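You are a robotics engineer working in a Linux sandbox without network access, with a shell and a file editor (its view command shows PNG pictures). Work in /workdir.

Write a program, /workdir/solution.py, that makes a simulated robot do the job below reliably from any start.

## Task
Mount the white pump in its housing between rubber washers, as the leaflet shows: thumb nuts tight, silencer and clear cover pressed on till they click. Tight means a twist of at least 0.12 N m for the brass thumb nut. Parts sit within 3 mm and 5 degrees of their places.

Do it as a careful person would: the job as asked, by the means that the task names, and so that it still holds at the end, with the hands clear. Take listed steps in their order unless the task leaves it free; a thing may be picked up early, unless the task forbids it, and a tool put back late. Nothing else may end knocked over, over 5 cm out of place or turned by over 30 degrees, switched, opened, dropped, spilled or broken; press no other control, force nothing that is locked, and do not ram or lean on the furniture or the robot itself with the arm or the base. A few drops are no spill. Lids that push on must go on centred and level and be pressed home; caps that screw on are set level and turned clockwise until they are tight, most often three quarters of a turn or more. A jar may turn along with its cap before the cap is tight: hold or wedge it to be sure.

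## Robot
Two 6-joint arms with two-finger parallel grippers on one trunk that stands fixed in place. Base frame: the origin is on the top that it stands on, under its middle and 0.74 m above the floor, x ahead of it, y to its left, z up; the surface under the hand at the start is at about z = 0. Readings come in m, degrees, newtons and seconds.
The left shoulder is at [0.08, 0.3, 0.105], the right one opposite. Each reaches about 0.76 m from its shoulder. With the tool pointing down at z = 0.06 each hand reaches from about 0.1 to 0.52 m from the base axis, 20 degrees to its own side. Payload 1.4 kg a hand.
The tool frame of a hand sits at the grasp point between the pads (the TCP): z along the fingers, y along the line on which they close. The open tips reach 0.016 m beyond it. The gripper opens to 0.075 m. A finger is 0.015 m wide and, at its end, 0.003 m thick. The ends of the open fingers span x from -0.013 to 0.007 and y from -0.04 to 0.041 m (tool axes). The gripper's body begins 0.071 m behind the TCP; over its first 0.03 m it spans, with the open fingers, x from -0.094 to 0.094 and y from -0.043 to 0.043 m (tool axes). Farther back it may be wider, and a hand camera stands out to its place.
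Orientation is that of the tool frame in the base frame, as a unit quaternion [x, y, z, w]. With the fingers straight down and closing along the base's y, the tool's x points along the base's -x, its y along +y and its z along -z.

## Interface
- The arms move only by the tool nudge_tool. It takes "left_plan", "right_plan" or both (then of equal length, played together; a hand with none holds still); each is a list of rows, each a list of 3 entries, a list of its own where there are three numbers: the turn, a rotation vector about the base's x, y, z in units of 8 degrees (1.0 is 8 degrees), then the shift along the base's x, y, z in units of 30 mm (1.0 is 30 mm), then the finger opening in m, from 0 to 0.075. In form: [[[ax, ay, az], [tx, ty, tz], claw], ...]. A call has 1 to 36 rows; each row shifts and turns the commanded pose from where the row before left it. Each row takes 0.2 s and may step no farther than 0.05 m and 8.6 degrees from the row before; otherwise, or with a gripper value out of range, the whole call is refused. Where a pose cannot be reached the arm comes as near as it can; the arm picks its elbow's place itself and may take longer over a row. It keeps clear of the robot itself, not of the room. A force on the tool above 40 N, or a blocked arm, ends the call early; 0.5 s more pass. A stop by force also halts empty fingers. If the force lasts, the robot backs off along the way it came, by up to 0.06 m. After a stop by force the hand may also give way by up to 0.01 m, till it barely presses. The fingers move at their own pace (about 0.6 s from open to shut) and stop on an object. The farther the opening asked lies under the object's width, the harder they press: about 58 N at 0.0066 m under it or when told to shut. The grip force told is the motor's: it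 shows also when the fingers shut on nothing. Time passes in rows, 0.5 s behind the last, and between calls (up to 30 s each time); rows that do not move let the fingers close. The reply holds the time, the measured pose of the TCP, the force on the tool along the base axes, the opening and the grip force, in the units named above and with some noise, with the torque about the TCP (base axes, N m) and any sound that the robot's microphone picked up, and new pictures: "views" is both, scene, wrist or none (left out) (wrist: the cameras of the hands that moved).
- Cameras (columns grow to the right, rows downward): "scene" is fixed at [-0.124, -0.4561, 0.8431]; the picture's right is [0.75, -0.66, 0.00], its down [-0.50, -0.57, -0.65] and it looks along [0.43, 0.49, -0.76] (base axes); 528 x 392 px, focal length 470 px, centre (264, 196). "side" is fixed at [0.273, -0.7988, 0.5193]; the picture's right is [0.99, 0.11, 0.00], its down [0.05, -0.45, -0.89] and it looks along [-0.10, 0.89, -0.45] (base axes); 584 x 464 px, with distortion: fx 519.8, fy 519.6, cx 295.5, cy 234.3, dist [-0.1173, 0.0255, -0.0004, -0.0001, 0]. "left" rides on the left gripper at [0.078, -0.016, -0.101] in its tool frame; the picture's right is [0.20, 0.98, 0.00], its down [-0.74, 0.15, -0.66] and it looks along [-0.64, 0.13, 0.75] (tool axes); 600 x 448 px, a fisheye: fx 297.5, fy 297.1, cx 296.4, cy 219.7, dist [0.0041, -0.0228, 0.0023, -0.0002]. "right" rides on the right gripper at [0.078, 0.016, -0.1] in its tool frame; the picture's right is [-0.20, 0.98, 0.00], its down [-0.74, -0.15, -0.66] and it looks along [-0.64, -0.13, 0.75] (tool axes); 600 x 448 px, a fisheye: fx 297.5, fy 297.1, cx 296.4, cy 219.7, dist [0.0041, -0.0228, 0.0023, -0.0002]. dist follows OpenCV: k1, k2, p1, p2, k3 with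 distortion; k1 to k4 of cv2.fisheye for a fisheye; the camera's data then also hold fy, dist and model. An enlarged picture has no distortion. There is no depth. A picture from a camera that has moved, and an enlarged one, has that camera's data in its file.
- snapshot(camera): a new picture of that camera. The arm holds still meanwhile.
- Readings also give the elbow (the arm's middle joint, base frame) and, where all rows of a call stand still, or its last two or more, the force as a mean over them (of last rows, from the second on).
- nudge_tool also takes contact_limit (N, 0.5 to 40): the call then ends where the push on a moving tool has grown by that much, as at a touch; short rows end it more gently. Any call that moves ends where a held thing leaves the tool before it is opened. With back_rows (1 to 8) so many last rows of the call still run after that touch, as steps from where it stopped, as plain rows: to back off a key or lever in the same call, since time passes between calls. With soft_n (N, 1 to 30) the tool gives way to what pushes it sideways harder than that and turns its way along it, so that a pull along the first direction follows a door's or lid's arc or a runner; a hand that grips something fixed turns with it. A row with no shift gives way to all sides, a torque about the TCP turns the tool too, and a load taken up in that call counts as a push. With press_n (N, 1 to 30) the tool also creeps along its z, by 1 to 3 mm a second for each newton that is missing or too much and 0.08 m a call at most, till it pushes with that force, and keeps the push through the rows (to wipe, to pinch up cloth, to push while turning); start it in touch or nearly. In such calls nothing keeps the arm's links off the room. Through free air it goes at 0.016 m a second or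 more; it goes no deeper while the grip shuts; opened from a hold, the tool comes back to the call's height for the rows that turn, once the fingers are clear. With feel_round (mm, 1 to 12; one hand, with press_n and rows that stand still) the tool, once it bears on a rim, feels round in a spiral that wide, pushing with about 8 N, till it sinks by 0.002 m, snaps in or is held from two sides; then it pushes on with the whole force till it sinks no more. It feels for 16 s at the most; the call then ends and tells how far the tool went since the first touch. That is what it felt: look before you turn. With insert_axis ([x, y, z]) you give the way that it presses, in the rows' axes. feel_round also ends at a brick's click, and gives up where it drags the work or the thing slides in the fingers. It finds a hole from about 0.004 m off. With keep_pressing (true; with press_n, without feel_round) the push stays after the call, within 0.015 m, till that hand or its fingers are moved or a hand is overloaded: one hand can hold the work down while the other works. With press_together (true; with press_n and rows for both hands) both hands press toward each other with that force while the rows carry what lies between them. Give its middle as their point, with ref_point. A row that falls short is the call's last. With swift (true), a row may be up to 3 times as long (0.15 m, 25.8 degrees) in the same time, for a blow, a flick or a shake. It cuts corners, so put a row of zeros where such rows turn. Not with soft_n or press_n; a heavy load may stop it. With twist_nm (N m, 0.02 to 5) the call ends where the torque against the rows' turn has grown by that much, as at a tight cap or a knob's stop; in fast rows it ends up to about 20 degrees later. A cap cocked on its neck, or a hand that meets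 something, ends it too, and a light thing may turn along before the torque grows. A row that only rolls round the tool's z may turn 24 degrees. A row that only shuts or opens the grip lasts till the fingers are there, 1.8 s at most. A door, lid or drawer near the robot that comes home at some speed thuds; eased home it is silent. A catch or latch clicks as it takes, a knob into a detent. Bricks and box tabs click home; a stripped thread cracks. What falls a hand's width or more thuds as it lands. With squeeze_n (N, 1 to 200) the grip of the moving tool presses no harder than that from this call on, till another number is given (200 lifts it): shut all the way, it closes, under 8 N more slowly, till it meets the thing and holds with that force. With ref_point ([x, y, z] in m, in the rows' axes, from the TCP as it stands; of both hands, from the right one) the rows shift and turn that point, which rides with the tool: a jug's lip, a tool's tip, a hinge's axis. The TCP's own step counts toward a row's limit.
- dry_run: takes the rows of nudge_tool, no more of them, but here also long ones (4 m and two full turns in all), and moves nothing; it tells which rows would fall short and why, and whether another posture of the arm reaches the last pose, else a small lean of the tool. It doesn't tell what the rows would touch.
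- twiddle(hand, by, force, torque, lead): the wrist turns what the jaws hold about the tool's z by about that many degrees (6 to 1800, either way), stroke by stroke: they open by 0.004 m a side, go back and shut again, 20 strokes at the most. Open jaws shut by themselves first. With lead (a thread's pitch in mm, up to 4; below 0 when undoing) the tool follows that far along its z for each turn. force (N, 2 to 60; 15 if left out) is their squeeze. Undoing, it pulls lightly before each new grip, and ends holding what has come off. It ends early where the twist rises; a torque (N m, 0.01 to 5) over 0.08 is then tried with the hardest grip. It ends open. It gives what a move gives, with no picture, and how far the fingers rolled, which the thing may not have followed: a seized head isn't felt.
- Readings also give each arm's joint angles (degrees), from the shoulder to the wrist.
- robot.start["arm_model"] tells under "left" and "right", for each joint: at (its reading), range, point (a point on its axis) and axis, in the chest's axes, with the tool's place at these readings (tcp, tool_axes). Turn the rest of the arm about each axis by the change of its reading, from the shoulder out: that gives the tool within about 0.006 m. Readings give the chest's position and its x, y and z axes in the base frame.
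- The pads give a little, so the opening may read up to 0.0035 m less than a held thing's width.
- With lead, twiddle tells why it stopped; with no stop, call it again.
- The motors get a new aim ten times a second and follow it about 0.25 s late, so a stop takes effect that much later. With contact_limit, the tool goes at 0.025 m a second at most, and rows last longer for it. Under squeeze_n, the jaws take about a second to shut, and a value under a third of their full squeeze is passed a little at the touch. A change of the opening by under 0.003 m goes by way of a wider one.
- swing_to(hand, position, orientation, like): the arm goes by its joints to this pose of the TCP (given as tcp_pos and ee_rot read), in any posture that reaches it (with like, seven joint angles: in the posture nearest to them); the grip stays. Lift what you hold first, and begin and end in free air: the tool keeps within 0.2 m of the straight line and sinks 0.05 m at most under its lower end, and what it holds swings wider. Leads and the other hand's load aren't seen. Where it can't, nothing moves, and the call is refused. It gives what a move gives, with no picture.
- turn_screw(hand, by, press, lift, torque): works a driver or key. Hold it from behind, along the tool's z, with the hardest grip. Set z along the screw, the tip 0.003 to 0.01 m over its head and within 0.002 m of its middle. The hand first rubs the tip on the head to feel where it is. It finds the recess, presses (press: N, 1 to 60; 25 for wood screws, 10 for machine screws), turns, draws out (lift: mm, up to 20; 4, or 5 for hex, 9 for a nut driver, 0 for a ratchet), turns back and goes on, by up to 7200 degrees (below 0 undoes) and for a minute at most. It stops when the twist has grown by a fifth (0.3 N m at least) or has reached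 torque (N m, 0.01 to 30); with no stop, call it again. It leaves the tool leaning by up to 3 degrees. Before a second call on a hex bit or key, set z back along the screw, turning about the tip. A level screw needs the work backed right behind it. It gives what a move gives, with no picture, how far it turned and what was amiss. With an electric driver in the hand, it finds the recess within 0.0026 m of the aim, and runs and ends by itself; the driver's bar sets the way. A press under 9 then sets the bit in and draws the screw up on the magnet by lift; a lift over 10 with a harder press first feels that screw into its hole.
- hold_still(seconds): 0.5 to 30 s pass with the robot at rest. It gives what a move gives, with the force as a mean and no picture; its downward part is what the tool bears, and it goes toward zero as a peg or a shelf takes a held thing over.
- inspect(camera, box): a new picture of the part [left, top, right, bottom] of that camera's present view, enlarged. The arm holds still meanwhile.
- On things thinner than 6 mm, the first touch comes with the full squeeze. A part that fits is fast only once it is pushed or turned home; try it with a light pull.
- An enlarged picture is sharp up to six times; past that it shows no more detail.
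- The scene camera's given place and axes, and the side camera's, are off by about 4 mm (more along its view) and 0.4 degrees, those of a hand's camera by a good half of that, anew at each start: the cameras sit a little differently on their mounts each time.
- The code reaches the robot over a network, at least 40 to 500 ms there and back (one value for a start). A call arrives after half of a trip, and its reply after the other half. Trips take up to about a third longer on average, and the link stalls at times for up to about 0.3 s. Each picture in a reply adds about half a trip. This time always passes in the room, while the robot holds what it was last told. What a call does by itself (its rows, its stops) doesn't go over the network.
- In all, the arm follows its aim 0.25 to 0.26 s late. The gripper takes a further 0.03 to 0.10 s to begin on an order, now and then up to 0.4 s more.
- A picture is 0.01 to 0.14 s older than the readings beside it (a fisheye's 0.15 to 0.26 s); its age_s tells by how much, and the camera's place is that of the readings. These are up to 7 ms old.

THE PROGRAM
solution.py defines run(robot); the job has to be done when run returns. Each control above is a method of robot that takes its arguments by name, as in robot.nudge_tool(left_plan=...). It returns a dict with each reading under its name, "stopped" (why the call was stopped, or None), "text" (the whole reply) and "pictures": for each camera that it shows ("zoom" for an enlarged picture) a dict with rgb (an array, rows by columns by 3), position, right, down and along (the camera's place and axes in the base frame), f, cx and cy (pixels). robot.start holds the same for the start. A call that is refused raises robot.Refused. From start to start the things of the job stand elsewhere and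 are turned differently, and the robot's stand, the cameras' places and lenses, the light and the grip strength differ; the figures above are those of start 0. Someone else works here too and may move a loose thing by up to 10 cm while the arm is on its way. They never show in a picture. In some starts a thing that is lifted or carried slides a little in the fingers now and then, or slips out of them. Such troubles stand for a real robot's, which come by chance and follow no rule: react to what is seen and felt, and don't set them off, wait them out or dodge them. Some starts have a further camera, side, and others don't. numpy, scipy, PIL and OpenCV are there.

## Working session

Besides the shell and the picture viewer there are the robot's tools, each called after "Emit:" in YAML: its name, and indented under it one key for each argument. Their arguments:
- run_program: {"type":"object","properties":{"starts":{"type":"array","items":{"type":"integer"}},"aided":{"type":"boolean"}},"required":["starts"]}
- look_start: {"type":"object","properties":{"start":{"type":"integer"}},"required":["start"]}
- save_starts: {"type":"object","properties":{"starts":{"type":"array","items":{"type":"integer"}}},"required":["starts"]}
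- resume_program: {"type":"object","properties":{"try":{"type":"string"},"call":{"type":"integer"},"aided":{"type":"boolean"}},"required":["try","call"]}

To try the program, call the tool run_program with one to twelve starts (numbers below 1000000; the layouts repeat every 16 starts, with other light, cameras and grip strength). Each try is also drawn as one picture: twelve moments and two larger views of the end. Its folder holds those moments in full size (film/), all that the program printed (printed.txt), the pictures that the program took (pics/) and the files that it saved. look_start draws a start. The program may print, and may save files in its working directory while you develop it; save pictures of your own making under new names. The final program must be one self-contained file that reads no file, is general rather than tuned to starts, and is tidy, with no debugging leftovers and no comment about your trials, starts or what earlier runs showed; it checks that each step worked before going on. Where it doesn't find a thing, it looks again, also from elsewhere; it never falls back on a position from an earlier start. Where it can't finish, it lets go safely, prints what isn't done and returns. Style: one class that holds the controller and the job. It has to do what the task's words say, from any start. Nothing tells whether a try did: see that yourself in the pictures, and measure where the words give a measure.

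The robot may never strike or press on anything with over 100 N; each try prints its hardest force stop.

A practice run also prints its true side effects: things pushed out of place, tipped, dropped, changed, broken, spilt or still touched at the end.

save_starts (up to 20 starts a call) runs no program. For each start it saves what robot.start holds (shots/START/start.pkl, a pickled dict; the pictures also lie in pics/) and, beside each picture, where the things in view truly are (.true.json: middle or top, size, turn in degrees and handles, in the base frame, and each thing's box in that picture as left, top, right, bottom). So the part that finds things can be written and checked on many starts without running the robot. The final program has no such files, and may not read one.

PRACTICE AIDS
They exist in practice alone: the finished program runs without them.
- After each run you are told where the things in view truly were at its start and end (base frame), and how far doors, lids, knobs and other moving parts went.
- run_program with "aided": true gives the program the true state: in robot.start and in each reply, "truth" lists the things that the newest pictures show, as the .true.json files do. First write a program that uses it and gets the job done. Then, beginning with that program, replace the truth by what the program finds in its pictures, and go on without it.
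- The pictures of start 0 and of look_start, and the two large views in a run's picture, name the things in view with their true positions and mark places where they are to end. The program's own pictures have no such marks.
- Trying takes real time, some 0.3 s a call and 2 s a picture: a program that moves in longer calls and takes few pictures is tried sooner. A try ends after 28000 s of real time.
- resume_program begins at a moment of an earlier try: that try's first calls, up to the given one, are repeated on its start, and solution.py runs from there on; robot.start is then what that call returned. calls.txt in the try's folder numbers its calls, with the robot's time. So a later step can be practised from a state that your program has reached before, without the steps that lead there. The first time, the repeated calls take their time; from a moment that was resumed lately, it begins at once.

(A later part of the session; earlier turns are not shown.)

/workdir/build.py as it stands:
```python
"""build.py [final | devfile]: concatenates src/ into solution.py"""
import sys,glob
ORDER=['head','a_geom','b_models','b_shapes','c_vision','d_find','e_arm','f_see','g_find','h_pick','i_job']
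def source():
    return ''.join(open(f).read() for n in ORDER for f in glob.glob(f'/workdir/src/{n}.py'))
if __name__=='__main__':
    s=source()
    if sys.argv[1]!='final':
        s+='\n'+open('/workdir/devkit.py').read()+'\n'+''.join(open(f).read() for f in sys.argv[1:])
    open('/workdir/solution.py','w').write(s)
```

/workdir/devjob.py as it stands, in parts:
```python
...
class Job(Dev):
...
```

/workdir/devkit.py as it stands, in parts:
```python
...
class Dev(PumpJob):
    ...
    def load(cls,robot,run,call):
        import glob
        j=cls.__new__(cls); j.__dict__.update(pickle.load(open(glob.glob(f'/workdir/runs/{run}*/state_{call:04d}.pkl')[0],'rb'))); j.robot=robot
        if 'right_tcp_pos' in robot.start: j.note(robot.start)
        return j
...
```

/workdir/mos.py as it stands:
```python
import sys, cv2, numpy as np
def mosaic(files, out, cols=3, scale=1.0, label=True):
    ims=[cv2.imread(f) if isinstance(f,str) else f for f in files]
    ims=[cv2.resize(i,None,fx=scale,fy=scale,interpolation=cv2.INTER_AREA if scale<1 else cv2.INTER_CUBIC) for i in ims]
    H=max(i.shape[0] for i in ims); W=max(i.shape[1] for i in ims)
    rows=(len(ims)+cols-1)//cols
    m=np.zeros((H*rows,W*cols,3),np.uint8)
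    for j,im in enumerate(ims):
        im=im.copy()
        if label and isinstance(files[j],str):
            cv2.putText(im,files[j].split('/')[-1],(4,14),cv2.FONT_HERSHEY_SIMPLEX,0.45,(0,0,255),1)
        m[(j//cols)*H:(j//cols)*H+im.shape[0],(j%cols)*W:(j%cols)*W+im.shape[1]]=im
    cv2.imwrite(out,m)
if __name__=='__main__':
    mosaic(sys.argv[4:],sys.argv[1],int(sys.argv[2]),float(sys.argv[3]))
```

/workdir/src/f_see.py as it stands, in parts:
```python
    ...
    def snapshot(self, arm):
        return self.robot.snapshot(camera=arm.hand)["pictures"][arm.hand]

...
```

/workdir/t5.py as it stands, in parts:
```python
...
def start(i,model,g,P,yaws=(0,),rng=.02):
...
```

```bash
cd /workdir && f=runs/023_start59/log.txt; n=$(grep -n "slipped" $f | cut -d: -f1); sed -n "$((n-22)),$((n+32))p" $f | cut -c1-170
```

```text
#275 housing right 0.81/0.73 [-1.   0.2 -0.4]mm [-0.   0.1  0. ]deg 
#275   nut 0.72/0.65 warm 1.64 L35 at [300.6  69.4  91.6] moved [-0.  0.  0.]mm [-0. -0. -0.]deg 
#275   nut 0.74/0.65 x3 warm 1.65 L35 at [300.6  68.7  91. ] moved [ 0.  -0.6 -0.6]mm [-0.9  0.6  0.2]deg s
#278 settle x3 [0.5 0.  1.6]mm [ 0.2 -0.2 -0.1]deg
#279 housing right 0.83/0.73 [ 0.2  0.3 -0.1]mm [ 0.1 -0.  -0. ]deg 
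#279   nut 0.66/0.64 warm 1.59 L34 at [303.5  69.3  94.2] moved [ 0. -0.  0.]mm [-0. -0.  0.]deg 
#279   nut 0.65/0.64 x3 warm 1.59 L34 at [303.5  69.3  94.2] moved [ 0. -0.  0.]mm [-0.2 -0.2 -0. ]deg s
#279 LINED x13 [0.5 0.7 1.8]mm [ 0.3 -0.1 -0. ]deg
#280 SINK to 78.9: z 83.7 [ 0.2 -0.2  4.5]mm [ 0.4 -0.5 -0.1]deg strain [-0.1  0.3 -4.8] F [2.6, 3.6, 4.3] w 0.0165 
#284 housing right 0.78/0.79 [ 0.8 -0.9  0.1]mm [-0.  -0.2 -0.1]deg 
#284   nut 0.74/1.00 warm 1.61 L50 at [303.   68.4  84.3] moved [-0.3 -0.2  3.1]mm [ 0.5  0.3 -0. ]deg 
#284 SEEN nut 5.1 []
#284 STATE == 13 mount a nut t=356 real=613
#284 GRIP nut [ 314.2 -212.1    2.5] right yaw 19 tilt 0 dry runs 0
#286   nut 0.69/1.00 x3 warm 1.66 L52 at [ 315.1 -214.7    0.6] moved [ 0.9 -2.6 -1.9]mm [-1.1  0.9  0.2]deg s
#287 settle x1 [-0.3  1.6  0.8]mm [ 0.2  0.2 -0.2]deg
#288   nut 0.58/1.00 x3 warm 1.76 L32 at [ 315.2 -214.4    0.2] moved [ 0.1  0.2 -0.4]mm [-0.7 -0.5  0.2]deg s
#291 settle x3 [-1.3 -0.5 -0.4]mm [0.  0.1 0. ]deg
#294   nut 0.63/0.68 warm 1.71 L25 at [ 317.9 -215.3   25.9] moved [ 1.8  0.6 -0.4]mm [ 0.4 -0.3 -0. ]deg 
#294   nut 0.64/0.68 x3 warm 1.61 L26 at [ 318.  -215.3   25.7] moved [ 2.   0.6 -0.6]mm [ 0.3 -0.4 -0. ]deg s
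#294 HELD w 0.0162 [-2.3 -0.1 18.1]mm [ 0.3  0.6 18.8]deg
  #295 nudge_tool stopped: stopped in row 8 (right hand): the held thing left the tool; the commanded pose is now the measured one
mount a nut: the nut slipped out of the fingers
#299   nut 0.17/1.00 x3 warm 1.61 L135 at [225.5 120.5   0.5] moved [1.5 8.5 0.5]mm [ 0.1  0.1 -0. ]deg s
#300   nut 0.18/1.00 x3 warm 1.59 L133 at [182.6 123.2   5.3] moved [-3.4 13.2  5.3]mm [-0.3  0.2  0. ]deg s
#301   nut 0.77/1.00 x3 warm 0.37 L214 at [ 311.2 -198.3   -0.4] moved [-0.8  5.7 -0.4]mm [-0.5  0.5 -0. ]deg s
#301 LOOK right [ 368.7 -299.9  161.3] 45 zooms 3 lacking {'nut': 1}
#304   nut 0.75/1.00 x3 warm 1.50 L95 at [ 310.6 -197.1    0.8] moved [-1.4  0.9  0.8]mm [-0.5  1.3  0. ]deg s
#304 LOOK right [ 286.5 -218.5  159.4] -25 zooms 1 lacking {}
   FOUND sil[ 270 -172    1] cov[ 440 -223    0] nut[ 311 -197    1]
#304 GRIP nut [ 310.6 -197.1    0.8] right yaw 22 tilt 0 dry runs 0
#306   nut 0.68/1.00 x3 warm 1.72 L43 at [ 311.9 -196.7    0.4] moved [ 1.3  0.4 -0.4]mm [-0.6  0.2  0.1]deg s
#307 settle x1 [-1.7  0.5 -0.2]mm [-0.1  0.1  0. ]deg
#308   nut 0.54/1.00 x3 warm 1.78 L32 at [ 311.8 -195.4    0.7] moved [-0.1  1.2  0.3]mm [ 0.1 -0.8  0.1]deg s
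#309 settle x1 [ 0.1  0.7 -0.3]mm [ 0.1 -0.2  0.1]deg
#312   nut 0.62/0.68 warm 1.71 L25 at [ 311.3 -195.    25.1] moved [ 0.  -0.1 -1.4]mm [ 0.2 -0.3  0. ]deg 
#312   nut 0.63/0.68 x3 warm 1.69 L25 at [ 311.5 -195.    24.9] moved [ 0.2 -0.1 -1.7]mm [ 0.1 -0.3  0. ]deg s
#312 HELD w 0.016 [ 0.6 -0.2 18.9]mm [ 0.9  0.9 22. ]deg
#314 housing right 0.78/0.79 [ 0.8  0.3 -0.4]mm [ 0.   0.1 -0.2]deg 
#314   nut 0.68/0.66 warm 1.63 L24 at [305.4  -6.  110. ] moved [0.1 0.  0. ]mm [-0.  0. -0.]deg 
#314   nut 0.69/0.66 x3 warm 1.63 L24 at [305.5  -6.1 109.9] moved [ 0.2 -0.  -0.1]mm [-0.7  0.1  0.1]deg s
#317 settle x3 [-0.6  0.5 -1.5]mm [-0.4  0.1  0.1]deg
#318 housing right 0.77/0.72 [ 0.4 -0.4 -0.3]mm [-0.1  0.1  0.1]deg 
#318   nut 0.62/0.65 warm 1.65 L24 at [303.7  -5.8  90.9] moved [-0. -0. -0.]mm [-0.  0. -0.]deg 
#318   nut 0.64/0.66 x3 warm 1.65 L25 at [304.5  -5.4  89.6] moved [ 0.7  0.3 -1.3]mm [-1.2  0.1  0.2]deg s
#318 LINED x5 [ 0.   0.  -1.5]mm [-0.4  0.3  0.2]deg
#319 SINK to 78.9: z 80.9 [-0.1  0.   1.7]mm [ 0.3 -0.   0. ]deg strain [ 0.1  0.1 -2. ] F [1.9, 3.3, 1.4] w 0.0158 
#323 housing right 0.75/0.78 [-0.   0.2  0.2]mm [0.1 0.  0. ]deg 
#323   nut 0.68/1.00 warm 1.74 L46 at [303.7  -5.8  80.6] moved [ 0.1 -0.  -0.6]mm [0.  0.9 0. ]deg 
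#323 SEEN nut 1.4 []
#323 STATE == 14 tighten a nut t=408 real=703
#326 housing left 0.78/0.80 [ 0.8 -0.6  0.4]mm [ 0.3 -0.1 -0.1]deg 
#328 settle x2 [ 0.1 -0.1 -1.2]mm [0.4 0.1 0.1]deg
#329 housing left 0.78/0.78 [-0.1 -0.2  0.1]mm [-0.1 -0.  -0. ]deg 
#330 settle x1 [ 0.2 -0.2 -1.4]mm [-0.1  0.  -0. ]deg
```

```bash
cd /workdir && f=runs/023_start59/log.txt; grep -E "STATE|stroke|SEEN|tighten|TEXT|FAILED" $f | sed -n '/== 14 tighten/,$p' | cut -c1-150 | head -90
```

```text
#323 STATE == 14 tighten a nut t=408 real=703
#333 stroke  tip [2.2 0.6 5. ] lean 0.9 yaw -156
#334 SEEN nut 5.0 []
#337 stroke  tip [ 1.2 -0.4  5.1] lean 1.2 yaw -156
#340 stroke  tip [-0.3 -1.1  3.9] lean 0.7 yaw -156
#342 stroke  tip [ 0.1 -2.1  5. ] lean 0.5 yaw -156
#345 stroke  tip [-0.8 -0.8  3.1] lean 0.9 yaw -156
#346 SEEN nut 3.3 []
#349 stroke  tip [ 0.2 -0.1  4.4] lean 1.1 yaw -156
#351 stroke  tip [-0.9 -1.4  3.7] lean 0.8 yaw -156
#354 stroke  tip [ 0.4 -1.7  5.6] lean 0.9 yaw -156
#357 stroke  tip [ 0.  -0.3  5.1] lean 0.5 yaw -156
#358 SEEN nut 1.1 []
#362 stroke row 11 TORQUE tip [-1.3 -1.2  6.1] lean 0.8 yaw -130
#366 stroke row 3  TORQUE tip [-1.5 -2.2  4.6] lean 0.4 yaw 63
#367 SEEN nut 1.5 []
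#368 STATE == 15 tighten a nut t=512 real=927
#376 stroke  tip [0.7 0.9 0.9] lean 0.5 yaw -158
#377 SEEN nut 4.1 []
#380 stroke  tip [ 0.7 -0.2  4.3] lean 0.7 yaw -158
#383 stroke  tip [ 0.3 -0.7  4.3] lean 0.7 yaw -159
#385 stroke  tip [ 0.4 -0.6  5. ] lean 0.7 yaw -158
#387 stroke  tip [-0.6 -0.1  5.1] lean 0.6 yaw -158
#388 SEEN nut 3.1 []
#390 stroke  tip [-0.7 -1.6  4.8] lean 0.5 yaw -158
#393 stroke  tip [-0.3 -0.5  3.9] lean 0.9 yaw -158
#395 stroke  tip [-0.9  0.8  3.6] lean 0.8 yaw -158
#397 stroke  tip [-0.7 -0.5  6.1] lean 0.5 yaw -158
#398 SEEN nut 1.2 []
#402 stroke row 11 TORQUE tip [ 0.3 -0.5  6.1] lean 0.5 yaw -137
#405 stroke row 4  TORQUE tip [-0.6 -0.3  3.3] lean 0.4 yaw 43
#406 SEEN nut -0.2 []
#407 STATE == 16 tighten a nut t=602 real=1094
#420 stroke  tip [-1.1 -0.6  2. ] lean 0.3 yaw -65
#421 SEEN nut 0.8 []
#423 stroke  tip [ 0.4 -0.1  3.8] lean 0.8 yaw -64
#425 stroke  tip [0.1 1.  4.7] lean 0.6 yaw -64
#429 stroke  tip [1.1 1.7 3.4] lean 1.0 yaw -64
#431 stroke  tip [-0.1 -0.   5.5] lean 0.4 yaw -64
#432 SEEN nut -0.1 []
#435 stroke  tip [-0.   1.   5.3] lean 0.3 yaw -65
#438 stroke  tip [0.6 0.8 6.4] lean 0.6 yaw -65
#441 stroke  tip [ 0.5 -1.   6.7] lean 0.5 yaw -64
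#444 stroke  tip [ 0.6 -0.3  6.3] lean 1.0 yaw -65
#445 SEEN nut 0.8 []
#447 stroke  tip [-0.3 -1.   4.7] lean 0.4 yaw -64
#450 stroke  tip [-1.   0.7  4.5] lean 0.8 yaw -64
#452 stroke  tip [-1.  -0.1  4.5] lean 0.6 yaw -64
#457 stroke  tip [-1.  3.  4.] lean 1.2 yaw -64
#458 SEEN nut -0.1 []
#460 stroke  tip [ 0.6 -0.7  4.9] lean 0.7 yaw -64
#463 stroke  tip [-0.7 -2.3  4.6] lean 0.8 yaw -65
#466 stroke  tip [0.5 0.4 3.7] lean 1.1 yaw -64
#469 stroke  tip [-0.5 -0.1  5.2] lean 0.6 yaw -65
#470 SEEN nut 0.6 []
#472 stroke  tip [ 0.3 -0.2  4.4] lean 0.5 yaw -64
#474 stroke  tip [-0.2 -1.2  4.5] lean 0.5 yaw -64
#477 stroke  tip [-0.8  1.1  3.8] lean 0.8 yaw -64
tighten a nut: the nut does not get tight
#488 stroke  tip [-0.  -0.2  4.2] lean 0.4 yaw -65
#489 SEEN nut 0.5 []
#491 stroke  tip [ 1.4 -0.3  4.5] lean 0.5 yaw -65
#494 stroke  tip [0.1 0.1 5.6] lean 0.6 yaw -64
#496 stroke  tip [-0.  -0.5  5.2] lean 0.6 yaw -64
#499 stroke  tip [-0.1  0.3  6.1] lean 1.1 yaw -65
#500 SEEN nut 0.8 []
#502 stroke  tip [ 0.9 -0.2  4.9] lean 0.8 yaw -64
#504 stroke  tip [-0.7  0.2  5.8] lean 1.0 yaw -64
#507 stroke  tip [-0.7 -0.1  5.1] lean 0.6 yaw -64
#509 stroke  tip [-0.2  0.3  5.7] lean 0.4 yaw -65
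#510 SEEN nut 0.5 []
#512 stroke  tip [0.9 0.1 4. ] lean 0.5 yaw -64
#516 stroke  tip [-1.5  2.2  4.5] lean 0.7 yaw -65
#518 stroke  tip [ 0.4 -0.2  4.8] lean 0.8 yaw -64
#521 stroke  tip [ 1.  -0.   4.5] lean 0.9 yaw -64
#522 SEEN nut 0.0 []
#524 stroke  tip [-0.6 -0.3  5.4] lean 0.6 yaw -65
#527 stroke  tip [-0.6  1.2  5.7] lean 0.7 yaw -65
#530 stroke  tip [0.5 0.4 6.6] lean 0.6 yaw -65
#533 stroke  tip [-0.3 -0.3  5.1] lean 0.7 yaw -64
#534 SEEN nut 0.4 []
#536 stroke  tip [-1.  -1.   3.8] lean 0.7 yaw -64
#539 stroke  tip [ 0.3 -0.1  5.6] lean 0.7 yaw -64
#541 stroke  tip [0.1 0.4 5.1] lean 0.8 yaw -64
tighten a nut: the nut does not get tight
#553 stroke  tip [-0.8  0.3  2.9] lean 0.3 yaw -65
#554 SEEN nut -0.3 []
#556 stroke  tip [0.4 1.  4.1] lean 0.7 yaw -65
#559 stroke  tip [0.3 0.4 4.8] lean 0.6 yaw -65
#561 stroke  tip [ 0.4 -0.4  4.8] lean 0.4 yaw -65
```

```bash
cd /workdir && python - <<'E'
import pickle,cv2,numpy as np
L=pickle.load(open('runs/023_start59/log.pkl','rb'))
ims=[]
for i in (286,288,294,301,304,306,308,312,284,323,406,421):
    p=L[i][2]['pictures']; p=list(p.values())[0]; im=cv2.imdecode(p['rgb'],1)[:,:,::-1]
    im=(255*(im/255.)**.6).astype(np.uint8); im=cv2.resize(im,(400,400)); cv2.putText(im,str(i),(5,20),0,.7,(0,255,0),2); ims.append(im)
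cv2.imwrite('tmp/m.png',np.vstack([np.hstack(ims[k:k+4]) for k in (0,4,8)]))
for i in range(292,298):
    n,kw,r=L[i]; print(i,n,[ (k,len(v)) for k,v in kw.items() if 'plan' in k],r.get('t'),r.get('right_tcp_pos'),r.get('right_grip_width'),r.get('heard'))
E
```

```text
292 nudge_tool [('right_plan', 5)] 368.3 [0.3092, -0.2193, 0.0183] 0.0162 None
293 nudge_tool [('right_plan', 5)] 369.9 [0.3096, -0.219, 0.0444] 0.0162 None
294 inspect [] None None None None
295 nudge_tool [('right_plan', 17)] 372.5 [0.319, -0.1853, 0.1438] 0.0 None
296 hold_still [] 374.1 [0.3191, -0.1864, 0.144] 0.0 None
297 nudge_tool [('right_plan', 7)] 377.4 [0.3605, -0.3021, 0.1617] 0.0746 None
```

View /workdir/tmp/m.png

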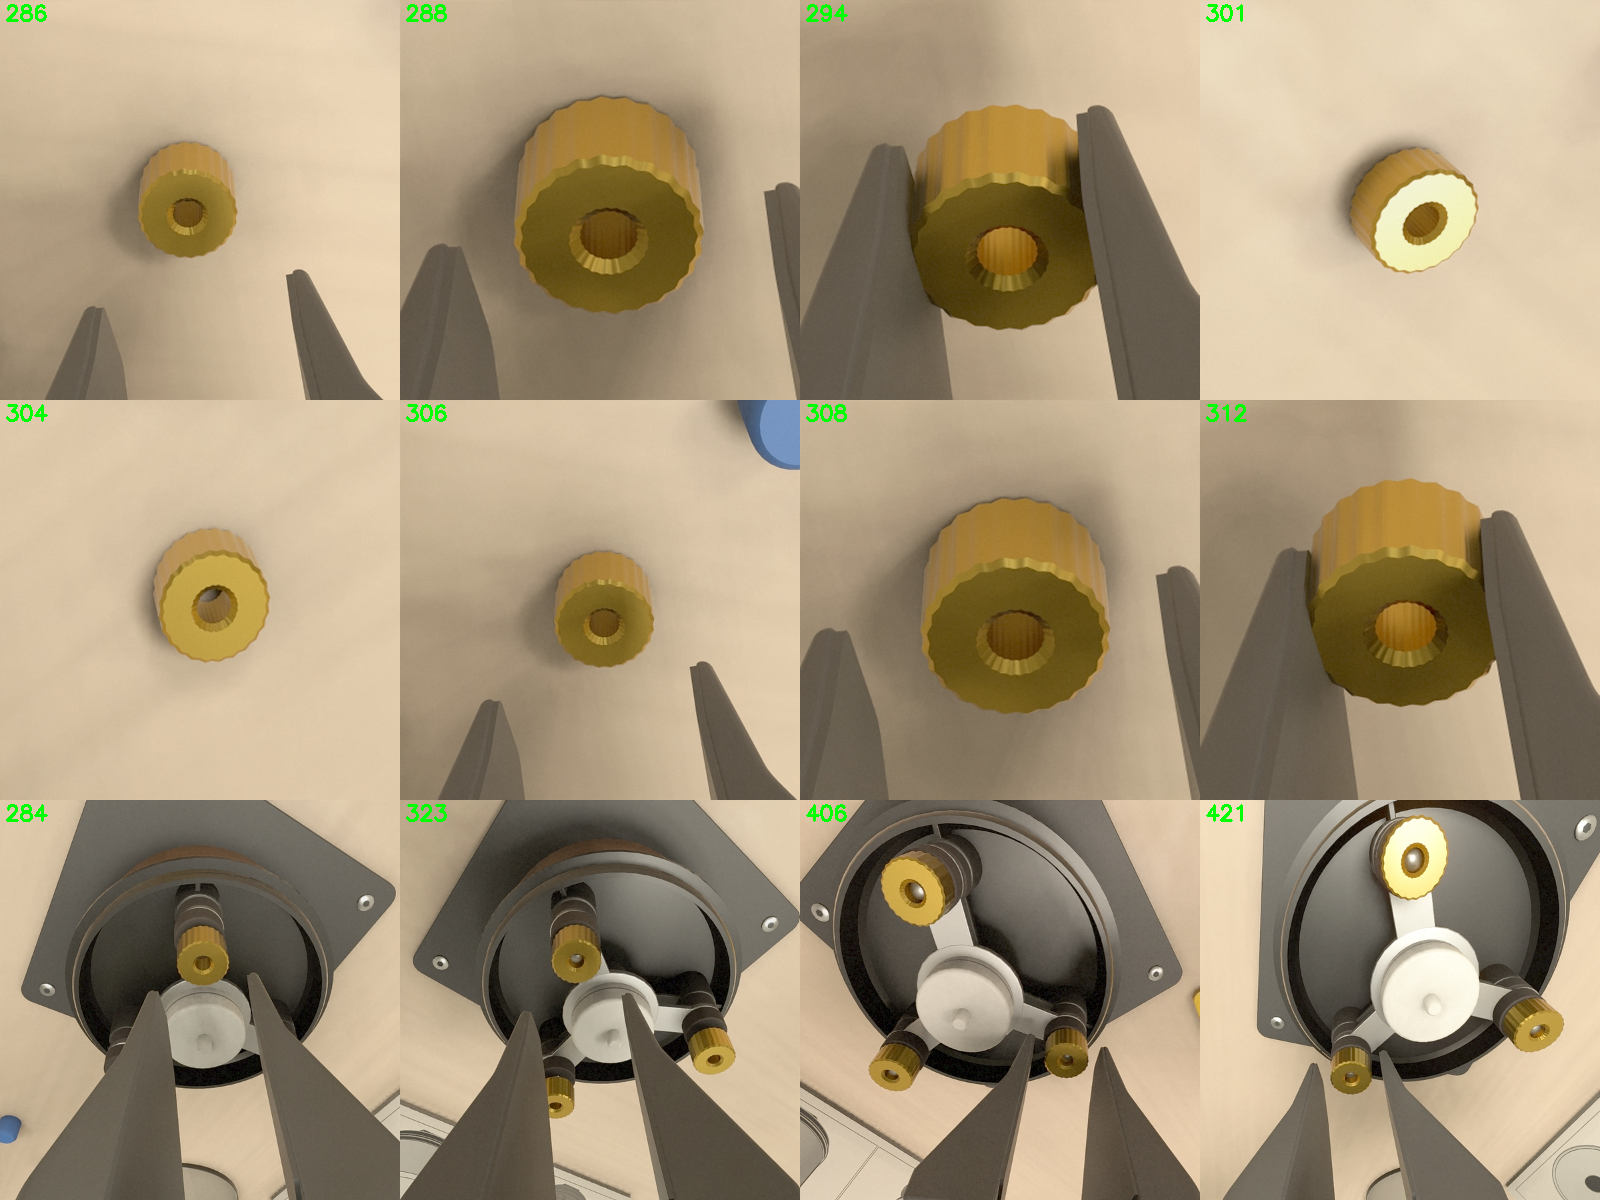

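```bash
cd /workdir && cp -r src src_ctx6b && cat rp.py; cat > x10.py <<'E'
import json
def main(robot):
    j=Job.load(robot,'023_start59',323)
    for t in robot.start.get('truth',[]):
        if 'nut' in t.get('name',''): print(json.dumps(t))
    r=robot.snapshot(camera='scene')
    for t in r.get('truth',[]):
        if 'nut' in str(t): builtins.print(json.dumps(t))
    print(list(r))
E
python build.py devjob.py x10.py; head -c 900 shots/0/pics/000_scene.true.json; grep -n "^ *32[2-4]" runs/023_start59/calls.txt | cut -c1-200
```

```text
"""rp.py RUN [stop] [own]: replays a run's log through the run's own solution.py (or the current one if 'cur')"""
import sys,glob,os
def load_run(run,cur=False):
    d=glob.glob(f'/workdir/runs/{run}*')[0]; ns={'__name__':'sol'}
    exec(compile(open('/workdir/solution.py' if cur else d+'/solution.py').read(),'solution.py','exec'),ns); ns['Dev'].out='/workdir/tmp'
    return d,ns
def replay(d,ns,stop=None):
    try: ns['run'](ns['Replay'](d+'/log.pkl',stop))
    except ns['EndOfLog'] as e: print('end of log',e)
if __name__=='__main__':
    d,ns=load_run(sys.argv[1],'cur' in sys.argv); replay(d,ns,int(sys.argv[2]) if len(sys.argv)>2 and sys.argv[2].isdigit() else None)
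{"time_s": 0.0, "things": [{"name": "thick rubber washer", "centre": [0.292, 0.201, 0.01], "size": [0.019, 0.019, 0.009], "yaw": -112.0, "tilt": 0, "foot_top_z": [0.005, 0.014], "box": [206, 179, 214, 187]}, {"name": "thick rubber washer", "centre": [0.276, 0.162, 0.01], "size": [0.019, 0.019, 0.009], "yaw": -112.0, "tilt": 0, "foot_top_z": [0.005, 0.014], "box": [210, 191, 219, 200]}, {"name": "thick rubber washer", "centre": [0.26, 0.123, 0.01], "size": [0.019, 0.019, 0.009], "yaw": -112.0, "tilt": 0, "foot_top_z": [0.005, 0.014], "box": [215, 204, 223, 213]}, {"name": "thick rubber washer", "centre": [0.331, 0.185, 0.01], "size": [0.019, 0.019, 0.009], "yaw": -112.0, "tilt": 0, "foot_top_z": [0.005, 0.014], "box": [223, 175, 231, 183]}, {"name": "thick rubber washer", "centre": [0.314, 0.146, 0.01], "size": [0.019, 0.019, 0.009], "yaw": -112.0, "tilt": 0, "foot_top_z": [0.005, 0.014],322:322 408.1 s nudge_tool
323:323 408.2 s inspect
324:324 413.5 s nudge_tool
```

Emit:
resume_program:
  try: "023_start59"
  call: 323
  aided: true

```text
start 59: the program ran to its end; ended at 408 s after 1 calls; force stops 0; side effects: none; picture: runs/024_start59/film.png
truly, at the start (base frame, m): thick rubber washer middle [0.18, 0.236, 0.01], turned -94.0 degrees; thick rubber washer middle [0.177, 0.194, 0.01], turned -94.0 degrees; thick rubber washer middle [0.174, 0.152, 0.01], turned -94.0 degrees; thick rubber washer middle [0.222, 0.233, 0.01], turned -94.0 degrees; thick rubber washer middle [0.219, 0.191, 0.01], turned -94.0 degrees; thick rubber washer middle [0.216, 0.149, 0.01], turned -94.0 degrees; white pump middle [0.369, 0.322, 0.012], turned -60.0 degrees; brass thumb nut middle [0.173, -0.095, 0.006], turned -120.0 degrees; brass thumb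 nut middle [0.192, -0.151, 0.006], turned -77.0 degrees; brass thumb nut middle [0.309, -0.215, 0.006], turned 138.0 degrees; blue silencer middle [0.265, -0.174, 0.008], turned -119.0 degrees; clear pump cover middle [0.433, -0.225, 0.036], turned -92.0 degrees; yellow washer carrier middle [0.198, 0.192, 0.006], turned -94.0 degrees; black pump housing middle [0.32, 0.03, 0.056], turned -90.0 degrees; leaflet middle [0.614, 0.03, 0.133], turned -90.0 degrees
truly, at the end (base frame, m): thick rubber washer middle [0.298, -0.008, 0.075], turned -132.0 degrees; thick rubber washer middle [0.363, 0.031, 0.075], turned -48.0 degrees; thick rubber washer middle [0.299, -0.007, 0.063], turned -94.0 degrees; thick rubber washer middle [0.297, 0.067, 0.075], turned -113.0 degrees; thick rubber washer middle [0.298, 0.066, 0.063], turned -104.0 degrees; thick rubber washer middle [0.363, 0.031, 0.063], turned -165.0 degrees; white pump middle [0.33, 0.03, 0.08], turned -89.0 degrees; brass thumb nut middle [0.363, 0.031, 0.09], turned -86.0 degrees; brass thumb nut middle [0.298, 0.067, 0.09], turned -169.0 degrees; brass thumb nut middle [0.299, -0.007, 0.086], turned -63.0 degrees; blue silencer middle [0.265, -0.174, 0.008], turned -119.0 degrees; clear pump cover middle [0.433, -0.224, 0.036], turned -93.0 degrees; black pump housing middle [0.32, 0.03, 0.056], turned -89.0 degrees; yellow washer carrier middle [0.197, 0.195, 0.006], turned -94.0 degrees; leaflet middle [0.614, 0.03, 0.133], turned -90.0 degrees
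{"name": "brass thumb nut", "centre": [0.363, 0.031, 0.09], "size": [0.018, 0.018, 0.012], "yaw": -86.0, "tilt": 0, "foot_top_z": [0.084, 0.096]}
{"name": "brass thumb nut", "centre": [0.298, 0.067, 0.09], "size": [0.018, 0.018, 0.012], "yaw": -169.0, "tilt": 0, "foot_top_z": [0.084, 0.096]}
{"name": "brass thumb nut", "centre": [0.299, -0.007, 0.086], "size": [0.018, 0.018, 0.012], "yaw": -63.0, "tilt": 180, "foot_top_z": [0.08, 0.092]}
{"name": "brass thumb nut", "centre": [0.363, 0.031, 0.09], "size": [0.018, 0.018, 0.012], "yaw": -86.0, "tilt": 0, "foot_top_z": [0.084, 0.096]}
{"name": "brass thumb nut", "centre": [0.298, 0.067, 0.09], "size": [0.018, 0.018, 0.012], "yaw": -169.0, "tilt": 0, "foot_top_z": [0.084, 0.096]}
{"name": "brass thumb nut", "centre": [0.299, -0.007, 0.086], "size": [0.018, 0.018, 0.012], "yaw": -63.0, "tilt": 180, "foot_top_z": [0.08, 0.092]}
['stopped', 'text', 'taken', 'truth', 'pictures']
calls 2 pics 1 real 1 cpu 1
```

```bash
cd /workdir; for s in 42 58; do echo == $s; grep -E "GRIP|LINED|SINK|TEXT|^[a-z]|STATE" runs/023_start$s/log.txt | awk '/does not go on/{print; exit} {print}' | tail -26 | cut -c1-175; done
```

```text
== 42
#0 STATE == 0 calibrate the right camera t=0 real=0
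#1 STATE == 1 calibrate the left camera t=0 real=3
#2 STATE == 2 find the housing t=0 real=6
#23 STATE == 3 find the parts t=44 real=65
#49 STATE == 4 mount a washer t=65 real=133
#49 GRIP washer [236.5 105.    6.5] right yaw 66 tilt 0 dry runs 0
  #68 TEXT right hand out of reach, approached as far as the arm can: row 1 (row 1: joint 4 at its end (1 is at the shoulder); short by 0.003 m and 1.0 degrees)
#81 LINED x17 [ 0.3  0.6 -0.5]mm [ 0.5 -0.4 -0.1]deg
#82 SINK to 78.9: z 88.5 [-4.8 -3.9 29.7]mm [-0.2  0.2 -0.1]deg strain [ 4.9  3.8 -9.6] F [2.1, 3.0, 3.9] w 0.0171 
#83 SINK to 81.9: z 87.5 [-4.6 -3.6 28.7]mm [-0.4  0.4 -0.1]deg strain [  9.4   7.2 -15.1] F [-3.0, -3.6, 1.7] w 0.0171 
#90 LINED x5 [-0.7 -0.3  1.3]mm [ 0.3 -0.3 -0. ]deg
#91 SINK to 78.9: z 87.2 [-0.6 -0.1 28.4]mm [ 0.1 -0.2  0. ]deg strain [ 0.7  0.1 -8.3] F [4.7, 3.4, 6.0] w 0.0171 
#92 SINK to 81.9: z 86.3 [-1.2  0.5 27.5]mm [ 0.3 -0.3  0.2]deg strain [  1.9  -0.3 -12.6] F [-0.8, 0.2, 4.8] w 0.0171 
#99 LINED x5 [ 0.3  0.3 -3.1]mm [-0.   0.  -0.1]deg
#100 SINK to 78.9: z 87.1 [-2.1 -1.6 28.3]mm [-0.1  0.  -0. ]deg strain [ 2.2  1.6 -8.2] F [-4.6, -4.7, 0.0] w 0.0171 
#101 SINK to 81.9: z 86.7 [-1.5 -1.4 27.9]mm [-0.  -0.1 -0.1]deg strain [  3.8   2.9 -13. ] F [1.3, -0.2, 4.2] w 0.0171 
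#120 LINED x17 [-0.7  0.5  0.1]mm [ 0.2 -0.2  0.2]deg
#121 SINK to 78.9: z 87.3 [-3.1 -1.6 28.5]mm [-0.3  0.1 -0. ]deg strain [ 3.1  1.5 -8.4] F [3.6, 4.2, 4.9] w 0.0171 
#122 SINK to 81.9: z 86.7 [-2.3 -1.5 27.9]mm [ 0.2  0.3 -0.3]deg strain [  5.4   3.  -13.2] F [4.1, 4.7, 8.2] w 0.0171 
#149 LINED x25 [-0.  -0.6 -0. ]mm [ 0.2 -0.2 -0.3]deg
#150 SINK to 78.9: z 87.4 [-2.6 -4.2 28.6]mm [-0.4  0.4  0.1]deg strain [ 2.5  4.  -8.5] F [-2.7, -2.0, 0.3] w 0.0171 
#151 SINK to 81.9: z 86.9 [-2.1 -3.6 28.1]mm [-0.3  0.5  0.1]deg strain [  4.6   7.4 -13.6] F [-2.6, -3.4, 0.8] w 0.0171 
#155 SINK to -6.0: z -4.1 [-0.5 -1.2 -4.1]mm [ 0.   0.  -0.2]deg strain [ 0.5  1.2 -1.9] F [-0.2, -1.2, 3.9] w 0.0171 
mount a washer: the washer does not go on
== 58
#0 STATE == 0 calibrate the right camera t=0 real=0
#1 STATE == 1 calibrate the left camera t=0 real=2
#2 STATE == 2 find the housing t=0 real=4
#23 STATE == 3 find the parts t=47 real=67
#42 STATE == 4 mount a washer t=64 real=122
#42 GRIP washer [237.9 105.5   5.6] right yaw 66 tilt 0 dry runs 0
  #60 TEXT right hand out of reach, approached as far as the arm can: row 1 (row 1: joint 4 at its end (1 is at the shoulder); short by 0.004 m and 0.0 degrees)
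#62 LINED x9 [-0.  -0.8 -4.2]mm [-0.2  0.2 -0. ]deg
#63 SINK to 78.9: z 87.0 [-0.5 -0.9 28.2]mm [ 0.3 -0.4 -0.1]deg strain [ 0.7  1.  -8.1] F [3.7, 3.3, 2.1] w 0.0169 
#64 SINK to 81.9: z 86.0 [-1.1 -0.4 27.2]mm [ 0.4 -0.3  0. ]deg strain [  1.9   1.4 -12.2] F [-8.8, -7.5, -2.0] w 0.0169 
#71 LINED x5 [-0.2  0.3 -0.8]mm [ 0.2 -0.1 -0. ]deg
#72 SINK to 78.9: z 87.6 [-1.8 -1.7 28.8]mm [ 0.3 -0.2 -0.1]deg strain [ 2.   1.8 -8.7] F [-9.1, -5.8, -1.8] w 0.0169 
#73 SINK to 81.9: z 87.3 [-1.2 -1.1 28.5]mm [ 0.1  0.  -0.2]deg strain [  3.2   2.9 -14. ] F [-1.1, -1.7, 3.0] w 0.0169 
#91 LINED x16 [ 0.  0. -1.]mm [0.1 0.1 0. ]deg
#92 SINK to 78.9: z 87.9 [-2.6 -1.9 29.1]mm [ 0.2 -0.1 -0.1]deg strain [ 2.7  1.9 -9. ] F [3.6, 2.5, 4.8] w 0.0169 
#93 SINK to 81.9: z 87.4 [-2.4 -1.7 28.6]mm [ 0.3 -0.2 -0. ]deg strain [  5.2   3.7 -14.5] F [0.5, 1.0, 4.3] w 0.0169 
#100 LINED x5 [ 0.3  0.5 -3.5]mm [-0.2  0.3  0.1]deg
#101 SINK to 78.9: z 87.2 [-0.1  0.2 28.4]mm [ 0.4 -0.4 -0. ]deg strain [ 0.2 -0.1 -8.3] F [10.5, 9.2, 7.8] w 0.0169 
#102 SINK to 81.9: z 86.7 [-0.5 -0.2 27.9]mm [ 0.4 -0.4  0. ]deg strain [  0.8   0.2 -13.1] F [2.1, 2.6, 4.4] w 0.0169 
#109 LINED x5 [ 0.   0.4 -2.3]mm [-0.2  0.1  0.1]deg
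#110 SINK to 78.9: z 86.8 [-1.2 -1.5 28. ]mm [ 0.2 -0.3 -0.1]deg strain [ 1.3  1.5 -7.9] F [-8.8, -5.8, -1.3] w 0.0169 
#111 SINK to 81.9: z 86.4 [-1.1 -0.4 27.6]mm [ 0.4 -0.2  0. ]deg strain [  2.5   2.  -12.4] F [0.2, -1.0, 3.6] w 0.0169 
#115 SINK to -6.0: z -2.1 [-0.5 -1.7 -2.1]mm [-0.2 -0.  -0.1]deg strain [ 0.6  1.6 -3.9] F [0.3, -0.1, 4.0] w 0.0169 
mount a washer: the washer does not go on
```

```bash
cd /workdir && cat > stat.py <<'E'
"""stat.py RUN...: per try: catches, line-up calls, out-of-reach events, dry runs"""
import sys,glob,re
for run in sys.argv[1:]:
  for f in sorted(glob.glob(f'/workdir/runs/{run}*/log.txt')):
    s=open(f).read(); lined=[int(x) for x in re.findall(r'LINED x(\d+)',s)]; held=s.count('HELD')
    dry=sum(map(int,re.findall(r'dry runs (\d+)',s))); t=re.findall(r't=(\d+)',s)
    print(f.split('/')[-2],'held',held,'lineups',len(lined),'mean calls %.1f'%(sum(lined)/max(1,len(lined))),'oor',s.count('out of reach'),'dry',dry,'strokes',s.count(' stroke '),'t',t[-1],'OK' if 'is mounted' in s else 'FAIL','|',
          '; '.join(l.split(': ',1)[1][:38] for l in s.split('\n') if re.match(r'(mount|tighten|find|calib|a view|Stopped)',l))[:150])
E
mv stat.py tally.py; python tally.py 02[0-3]
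```

```text
020_start29 held 12 lineups 12 mean calls 4.8 oor 0 dry 8 strokes 35 t 774 OK | the fingers do not get about the silen
020_start30 held 12 lineups 12 mean calls 6.4 oor 0 dry 83 strokes 35 t 914 OK | 
021_start18 held 12 lineups 12 mean calls 6.4 oor 0 dry 6 strokes 49 t 880 OK | the nut does not get tight
021_start19 held 12 lineups 12 mean calls 6.1 oor 3 dry 172 strokes 33 t 831 OK | the fingers do not get about the silen
021_start23 held 12 lineups 12 mean calls 7.2 oor 0 dry 6 strokes 35 t 956 OK | 
021_start27 held 12 lineups 13 mean calls 4.8 oor 0 dry 16 strokes 36 t 875 OK | 
022_start33 held 12 lineups 12 mean calls 6.7 oor 0 dry 21 strokes 33 t 862 OK | 
022_start36 held 12 lineups 13 mean calls 7.6 oor 0 dry 5 strokes 35 t 830 OK | 
022_start37 held 12 lineups 12 mean calls 6.0 oor 0 dry 7 strokes 36 t 809 OK | 
022_start38 held 12 lineups 12 mean calls 7.9 oor 0 dry 6 strokes 34 t 897 OK | 
022_start40 held 12 lineups 12 mean calls 8.1 oor 0 dry 9 strokes 36 t 786 OK | 
022_start41 held 12 lineups 13 mean calls 6.7 oor 0 dry 10 strokes 34 t 828 OK | the nut is not where it was
022_start42 held 2 lineups 5 mean calls 13.0 oor 34 dry 0 strokes 0 t 196 FAIL | row 1 steps farther than a row can; no
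022_start44 held 12 lineups 12 mean calls 5.8 oor 0 dry 112 strokes 33 t 698 OK | 
022_start45 held 12 lineups 12 mean calls 5.2 oor 0 dry 7 strokes 36 t 763 OK | the fingers do not get about the washe; the fingers do not get about the silen
022_start46 held 12 lineups 12 mean calls 6.5 oor 0 dry 81 strokes 33 t 802 OK | the cover is not where it was
022_start47 held 12 lineups 12 mean calls 6.5 oor 0 dry 2 strokes 34 t 710 OK | 
022_start48 held 12 lineups 12 mean calls 5.4 oor 1 dry 8 strokes 34 t 913 OK | 
023_start42 held 13 lineups 19 mean calls 11.4 oor 1 dry 9 strokes 33 t 1034 OK | the washer does not go on
023_start49 held 12 lineups 14 mean calls 6.3 oor 1 dry 22 strokes 33 t 832 OK | 
023_start50 held 9 lineups 9 mean calls 7.8 oor 0 dry 1 strokes 0 t 364 FAIL | no hand can take the nut to its place.
023_start51 held 12 lineups 13 mean calls 5.8 oor 3 dry 173 strokes 33 t 1082 OK | the fingers do not get about the silen
023_start52 held 12 lineups 12 mean calls 5.5 oor 0 dry 3 strokes 34 t 936 OK | 
023_start53 held 12 lineups 12 mean calls 6.2 oor 0 dry 7 strokes 33 t 764 OK | the cover is not where it was
023_start54 held 12 lineups 12 mean calls 5.8 oor 0 dry 6 strokes 33 t 814 OK | 
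023_start55 held 12 lineups 13 mean calls 6.5 oor 0 dry 6 strokes 33 t 782 OK | 
023_start56 held 12 lineups 12 mean calls 5.9 oor 0 dry 54 strokes 33 t 717 OK | 
023_start57 held 12 lineups 17 mean calls 7.8 oor 0 dry 13 strokes 33 t 877 OK | 
023_start58 held 13 lineups 17 mean calls 6.9 oor 4 dry 11 strokes 33 t 977 OK | the washer does not go on; the fingers do not get about the washe
023_start59 held 11 lineups 10 mean calls 5.3 oor 0 dry 42 strokes 162 t 1874 FAIL | the pump is not where it was; the nut slipped out of the fingers; the nut does not get tight; the nut does not get tight; the nut does not get tight; 
```

```bash
cd /workdir && sed -n '/== 4 mount/,/^#72 /p' runs/023_start58/log.txt | cut -c1-150; python mos.py tmp/m.png 4 1 $(ls runs/023_start58/fit/00{46,48,50,51,52,53,54,55}_washer*.jpg runs/023_start58/fit/0062_* runs/023_start58/fit/0071_* runs/023_start58/fit/0100_* 2>/dev/null | head -12)
```

```text
#42 STATE == 4 mount a washer t=64 real=122
#42 GRIP washer [237.9 105.5   5.6] right yaw 66 tilt 0 dry runs 0
#45   washer 0.70/1.00 x3 warm 0.25 L35 at [238.4 110.2   7.8] moved [0.5 4.7 2.2]mm [ 0.6 -0.2 -0. ]deg s
#46 settle x1 [-0.1 -0.7 -1.2]mm [ 0.7 -0.1 -0.2]deg
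#47   washer 0.66/1.00 x3 warm 0.27 L18 at [238.1 110.1   7.9] moved [-0.3 -0.1  0.1]mm [0.2 0.  0. ]deg s
#49 settle x2 [-0.2  0.4 -1.2]mm [-0.2  0.1 -0. ]deg
#52   washer 0.52/0.76 warm 0.15 L13 at [238.5 111.   30.8] moved [-0.1 -0.3 -1.5]mm [ 0.1 -0.   0. ]deg 
#52   washer 0.51/0.76 x3 warm 0.15 L13 at [238.6 111.1  30.6] moved [-0.  -0.1 -1.8]mm [ 0.2 -0.   0. ]deg s
#52 HELD w 0.0169 [ 0.7  0.  18.9]mm [-0.6 -0.5 66.3]deg
#54 housing right 0.73/0.78 [1.1 0.7 0.6]mm [-0.1 -0.3  0. ]deg 
#54   washer 0.63/0.72 warm 0.17 L24 at [362.  -29.3 106.5] moved [ 0.  0. -0.]mm [-0.  0.  0.]deg 
#54   washer 0.63/0.72 x3 warm 0.17 L24 at [362.3 -29.1 105.9] moved [ 0.4  0.2 -0.6]mm [0.1 0.9 0. ]deg s
#57 settle x3 [ 3.2  2.4 -2.1]mm [ 0.6 -0.8 -0.2]deg
#58 housing right 0.74/0.74 [ 2.2  0.9 -0.9]mm [-0.1 -0.  -0.2]deg 
#58   washer 0.65/0.71 warm 0.22 L31 at [368.9 -27.4  89.2] moved [ 0.  0. -0.]mm [-0.  0.  0.]deg 
#58   washer 0.65/0.72 x3 warm 0.22 L31 at [369.5 -27.5  88.2] moved [ 0.7 -0.1 -1. ]mm [-0.4  0.7 -0. ]deg s
  #60 TEXT right hand out of reach, approached as far as the arm can: row 1 (row 1: joint 4 at its end (1 is at the shoulder); short by 0.004 m and 0.
#61 settle x3 [-0.5 -0.7 -3.8]mm [-0.1  0.1 -0.1]deg
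#62 housing right 0.74/0.74 [ 0.2 -0.2 -0.4]mm [-0. -0.  0.]deg 
#62   washer 0.55/0.71 warm 0.22 L32 at [363.  -31.4  88.2] moved [-0. -0. -0.]mm [-0.  0.  0.]deg 
#62   washer 0.55/0.72 x3 warm 0.22 L32 at [363.5 -31.5  87.5] moved [ 0.4 -0.1 -0.7]mm [-0.4  0.8 -0. ]deg s
#62 LINED x9 [-0.  -0.8 -4.2]mm [-0.2  0.2 -0. ]deg
#63 SINK to 78.9: z 87.0 [-0.5 -0.9 28.2]mm [ 0.3 -0.4 -0.1]deg strain [ 0.7  1.  -8.1] F [3.7, 3.3, 2.1] w 0.0169 
#64 SINK to 81.9: z 86.0 [-1.1 -0.4 27.2]mm [ 0.4 -0.3  0. ]deg strain [  1.9   1.4 -12.2] F [-8.8, -7.5, -2.0] w 0.0169 
#67 housing right 0.73/0.77 [ 0.5 -0.2  0.2]mm [-0. -0.  0.]deg 
#67   washer 0.57/0.72 warm 0.13 L31 at [360.1 -32.6  96.8] moved [ 0.  0. -0.]mm [-0.  0.  0.]deg 
#67   washer 0.56/0.71 x3 warm 0.13 L31 at [359.9 -32.5  97. ] moved [-0.2  0.2  0.1]mm [0.2 1.2 0. ]deg s
#70 settle x3 [ 0.2  0.6 -1.1]mm [0.1 0.  0. ]deg
#71 housing right 0.74/0.75 [-0.5 -0.3  0.6]mm [-0.  0. -0.]deg 
#71   washer 0.57/0.71 warm 0.17 L30 at [362.8 -30.1  91.6] moved [-0. -0. -0.]mm [-0.  0.  0.]deg 
#71   washer 0.55/0.72 x3 warm 0.17 L30 at [363.3 -30.2  90.8] moved [ 0.5 -0.1 -0.8]mm [-0.4  0.6 -0. ]deg s
#71 LINED x5 [-0.2  0.3 -0.8]mm [ 0.2 -0.1 -0. ]deg
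#72 SINK to 78.9: z 87.6 [-1.8 -1.7 28.8]mm [ 0.3 -0.2 -0.1]deg strain [ 2.   1.8 -8.7] F [-9.1, -5.8, -1.8] w 0.0169 
```

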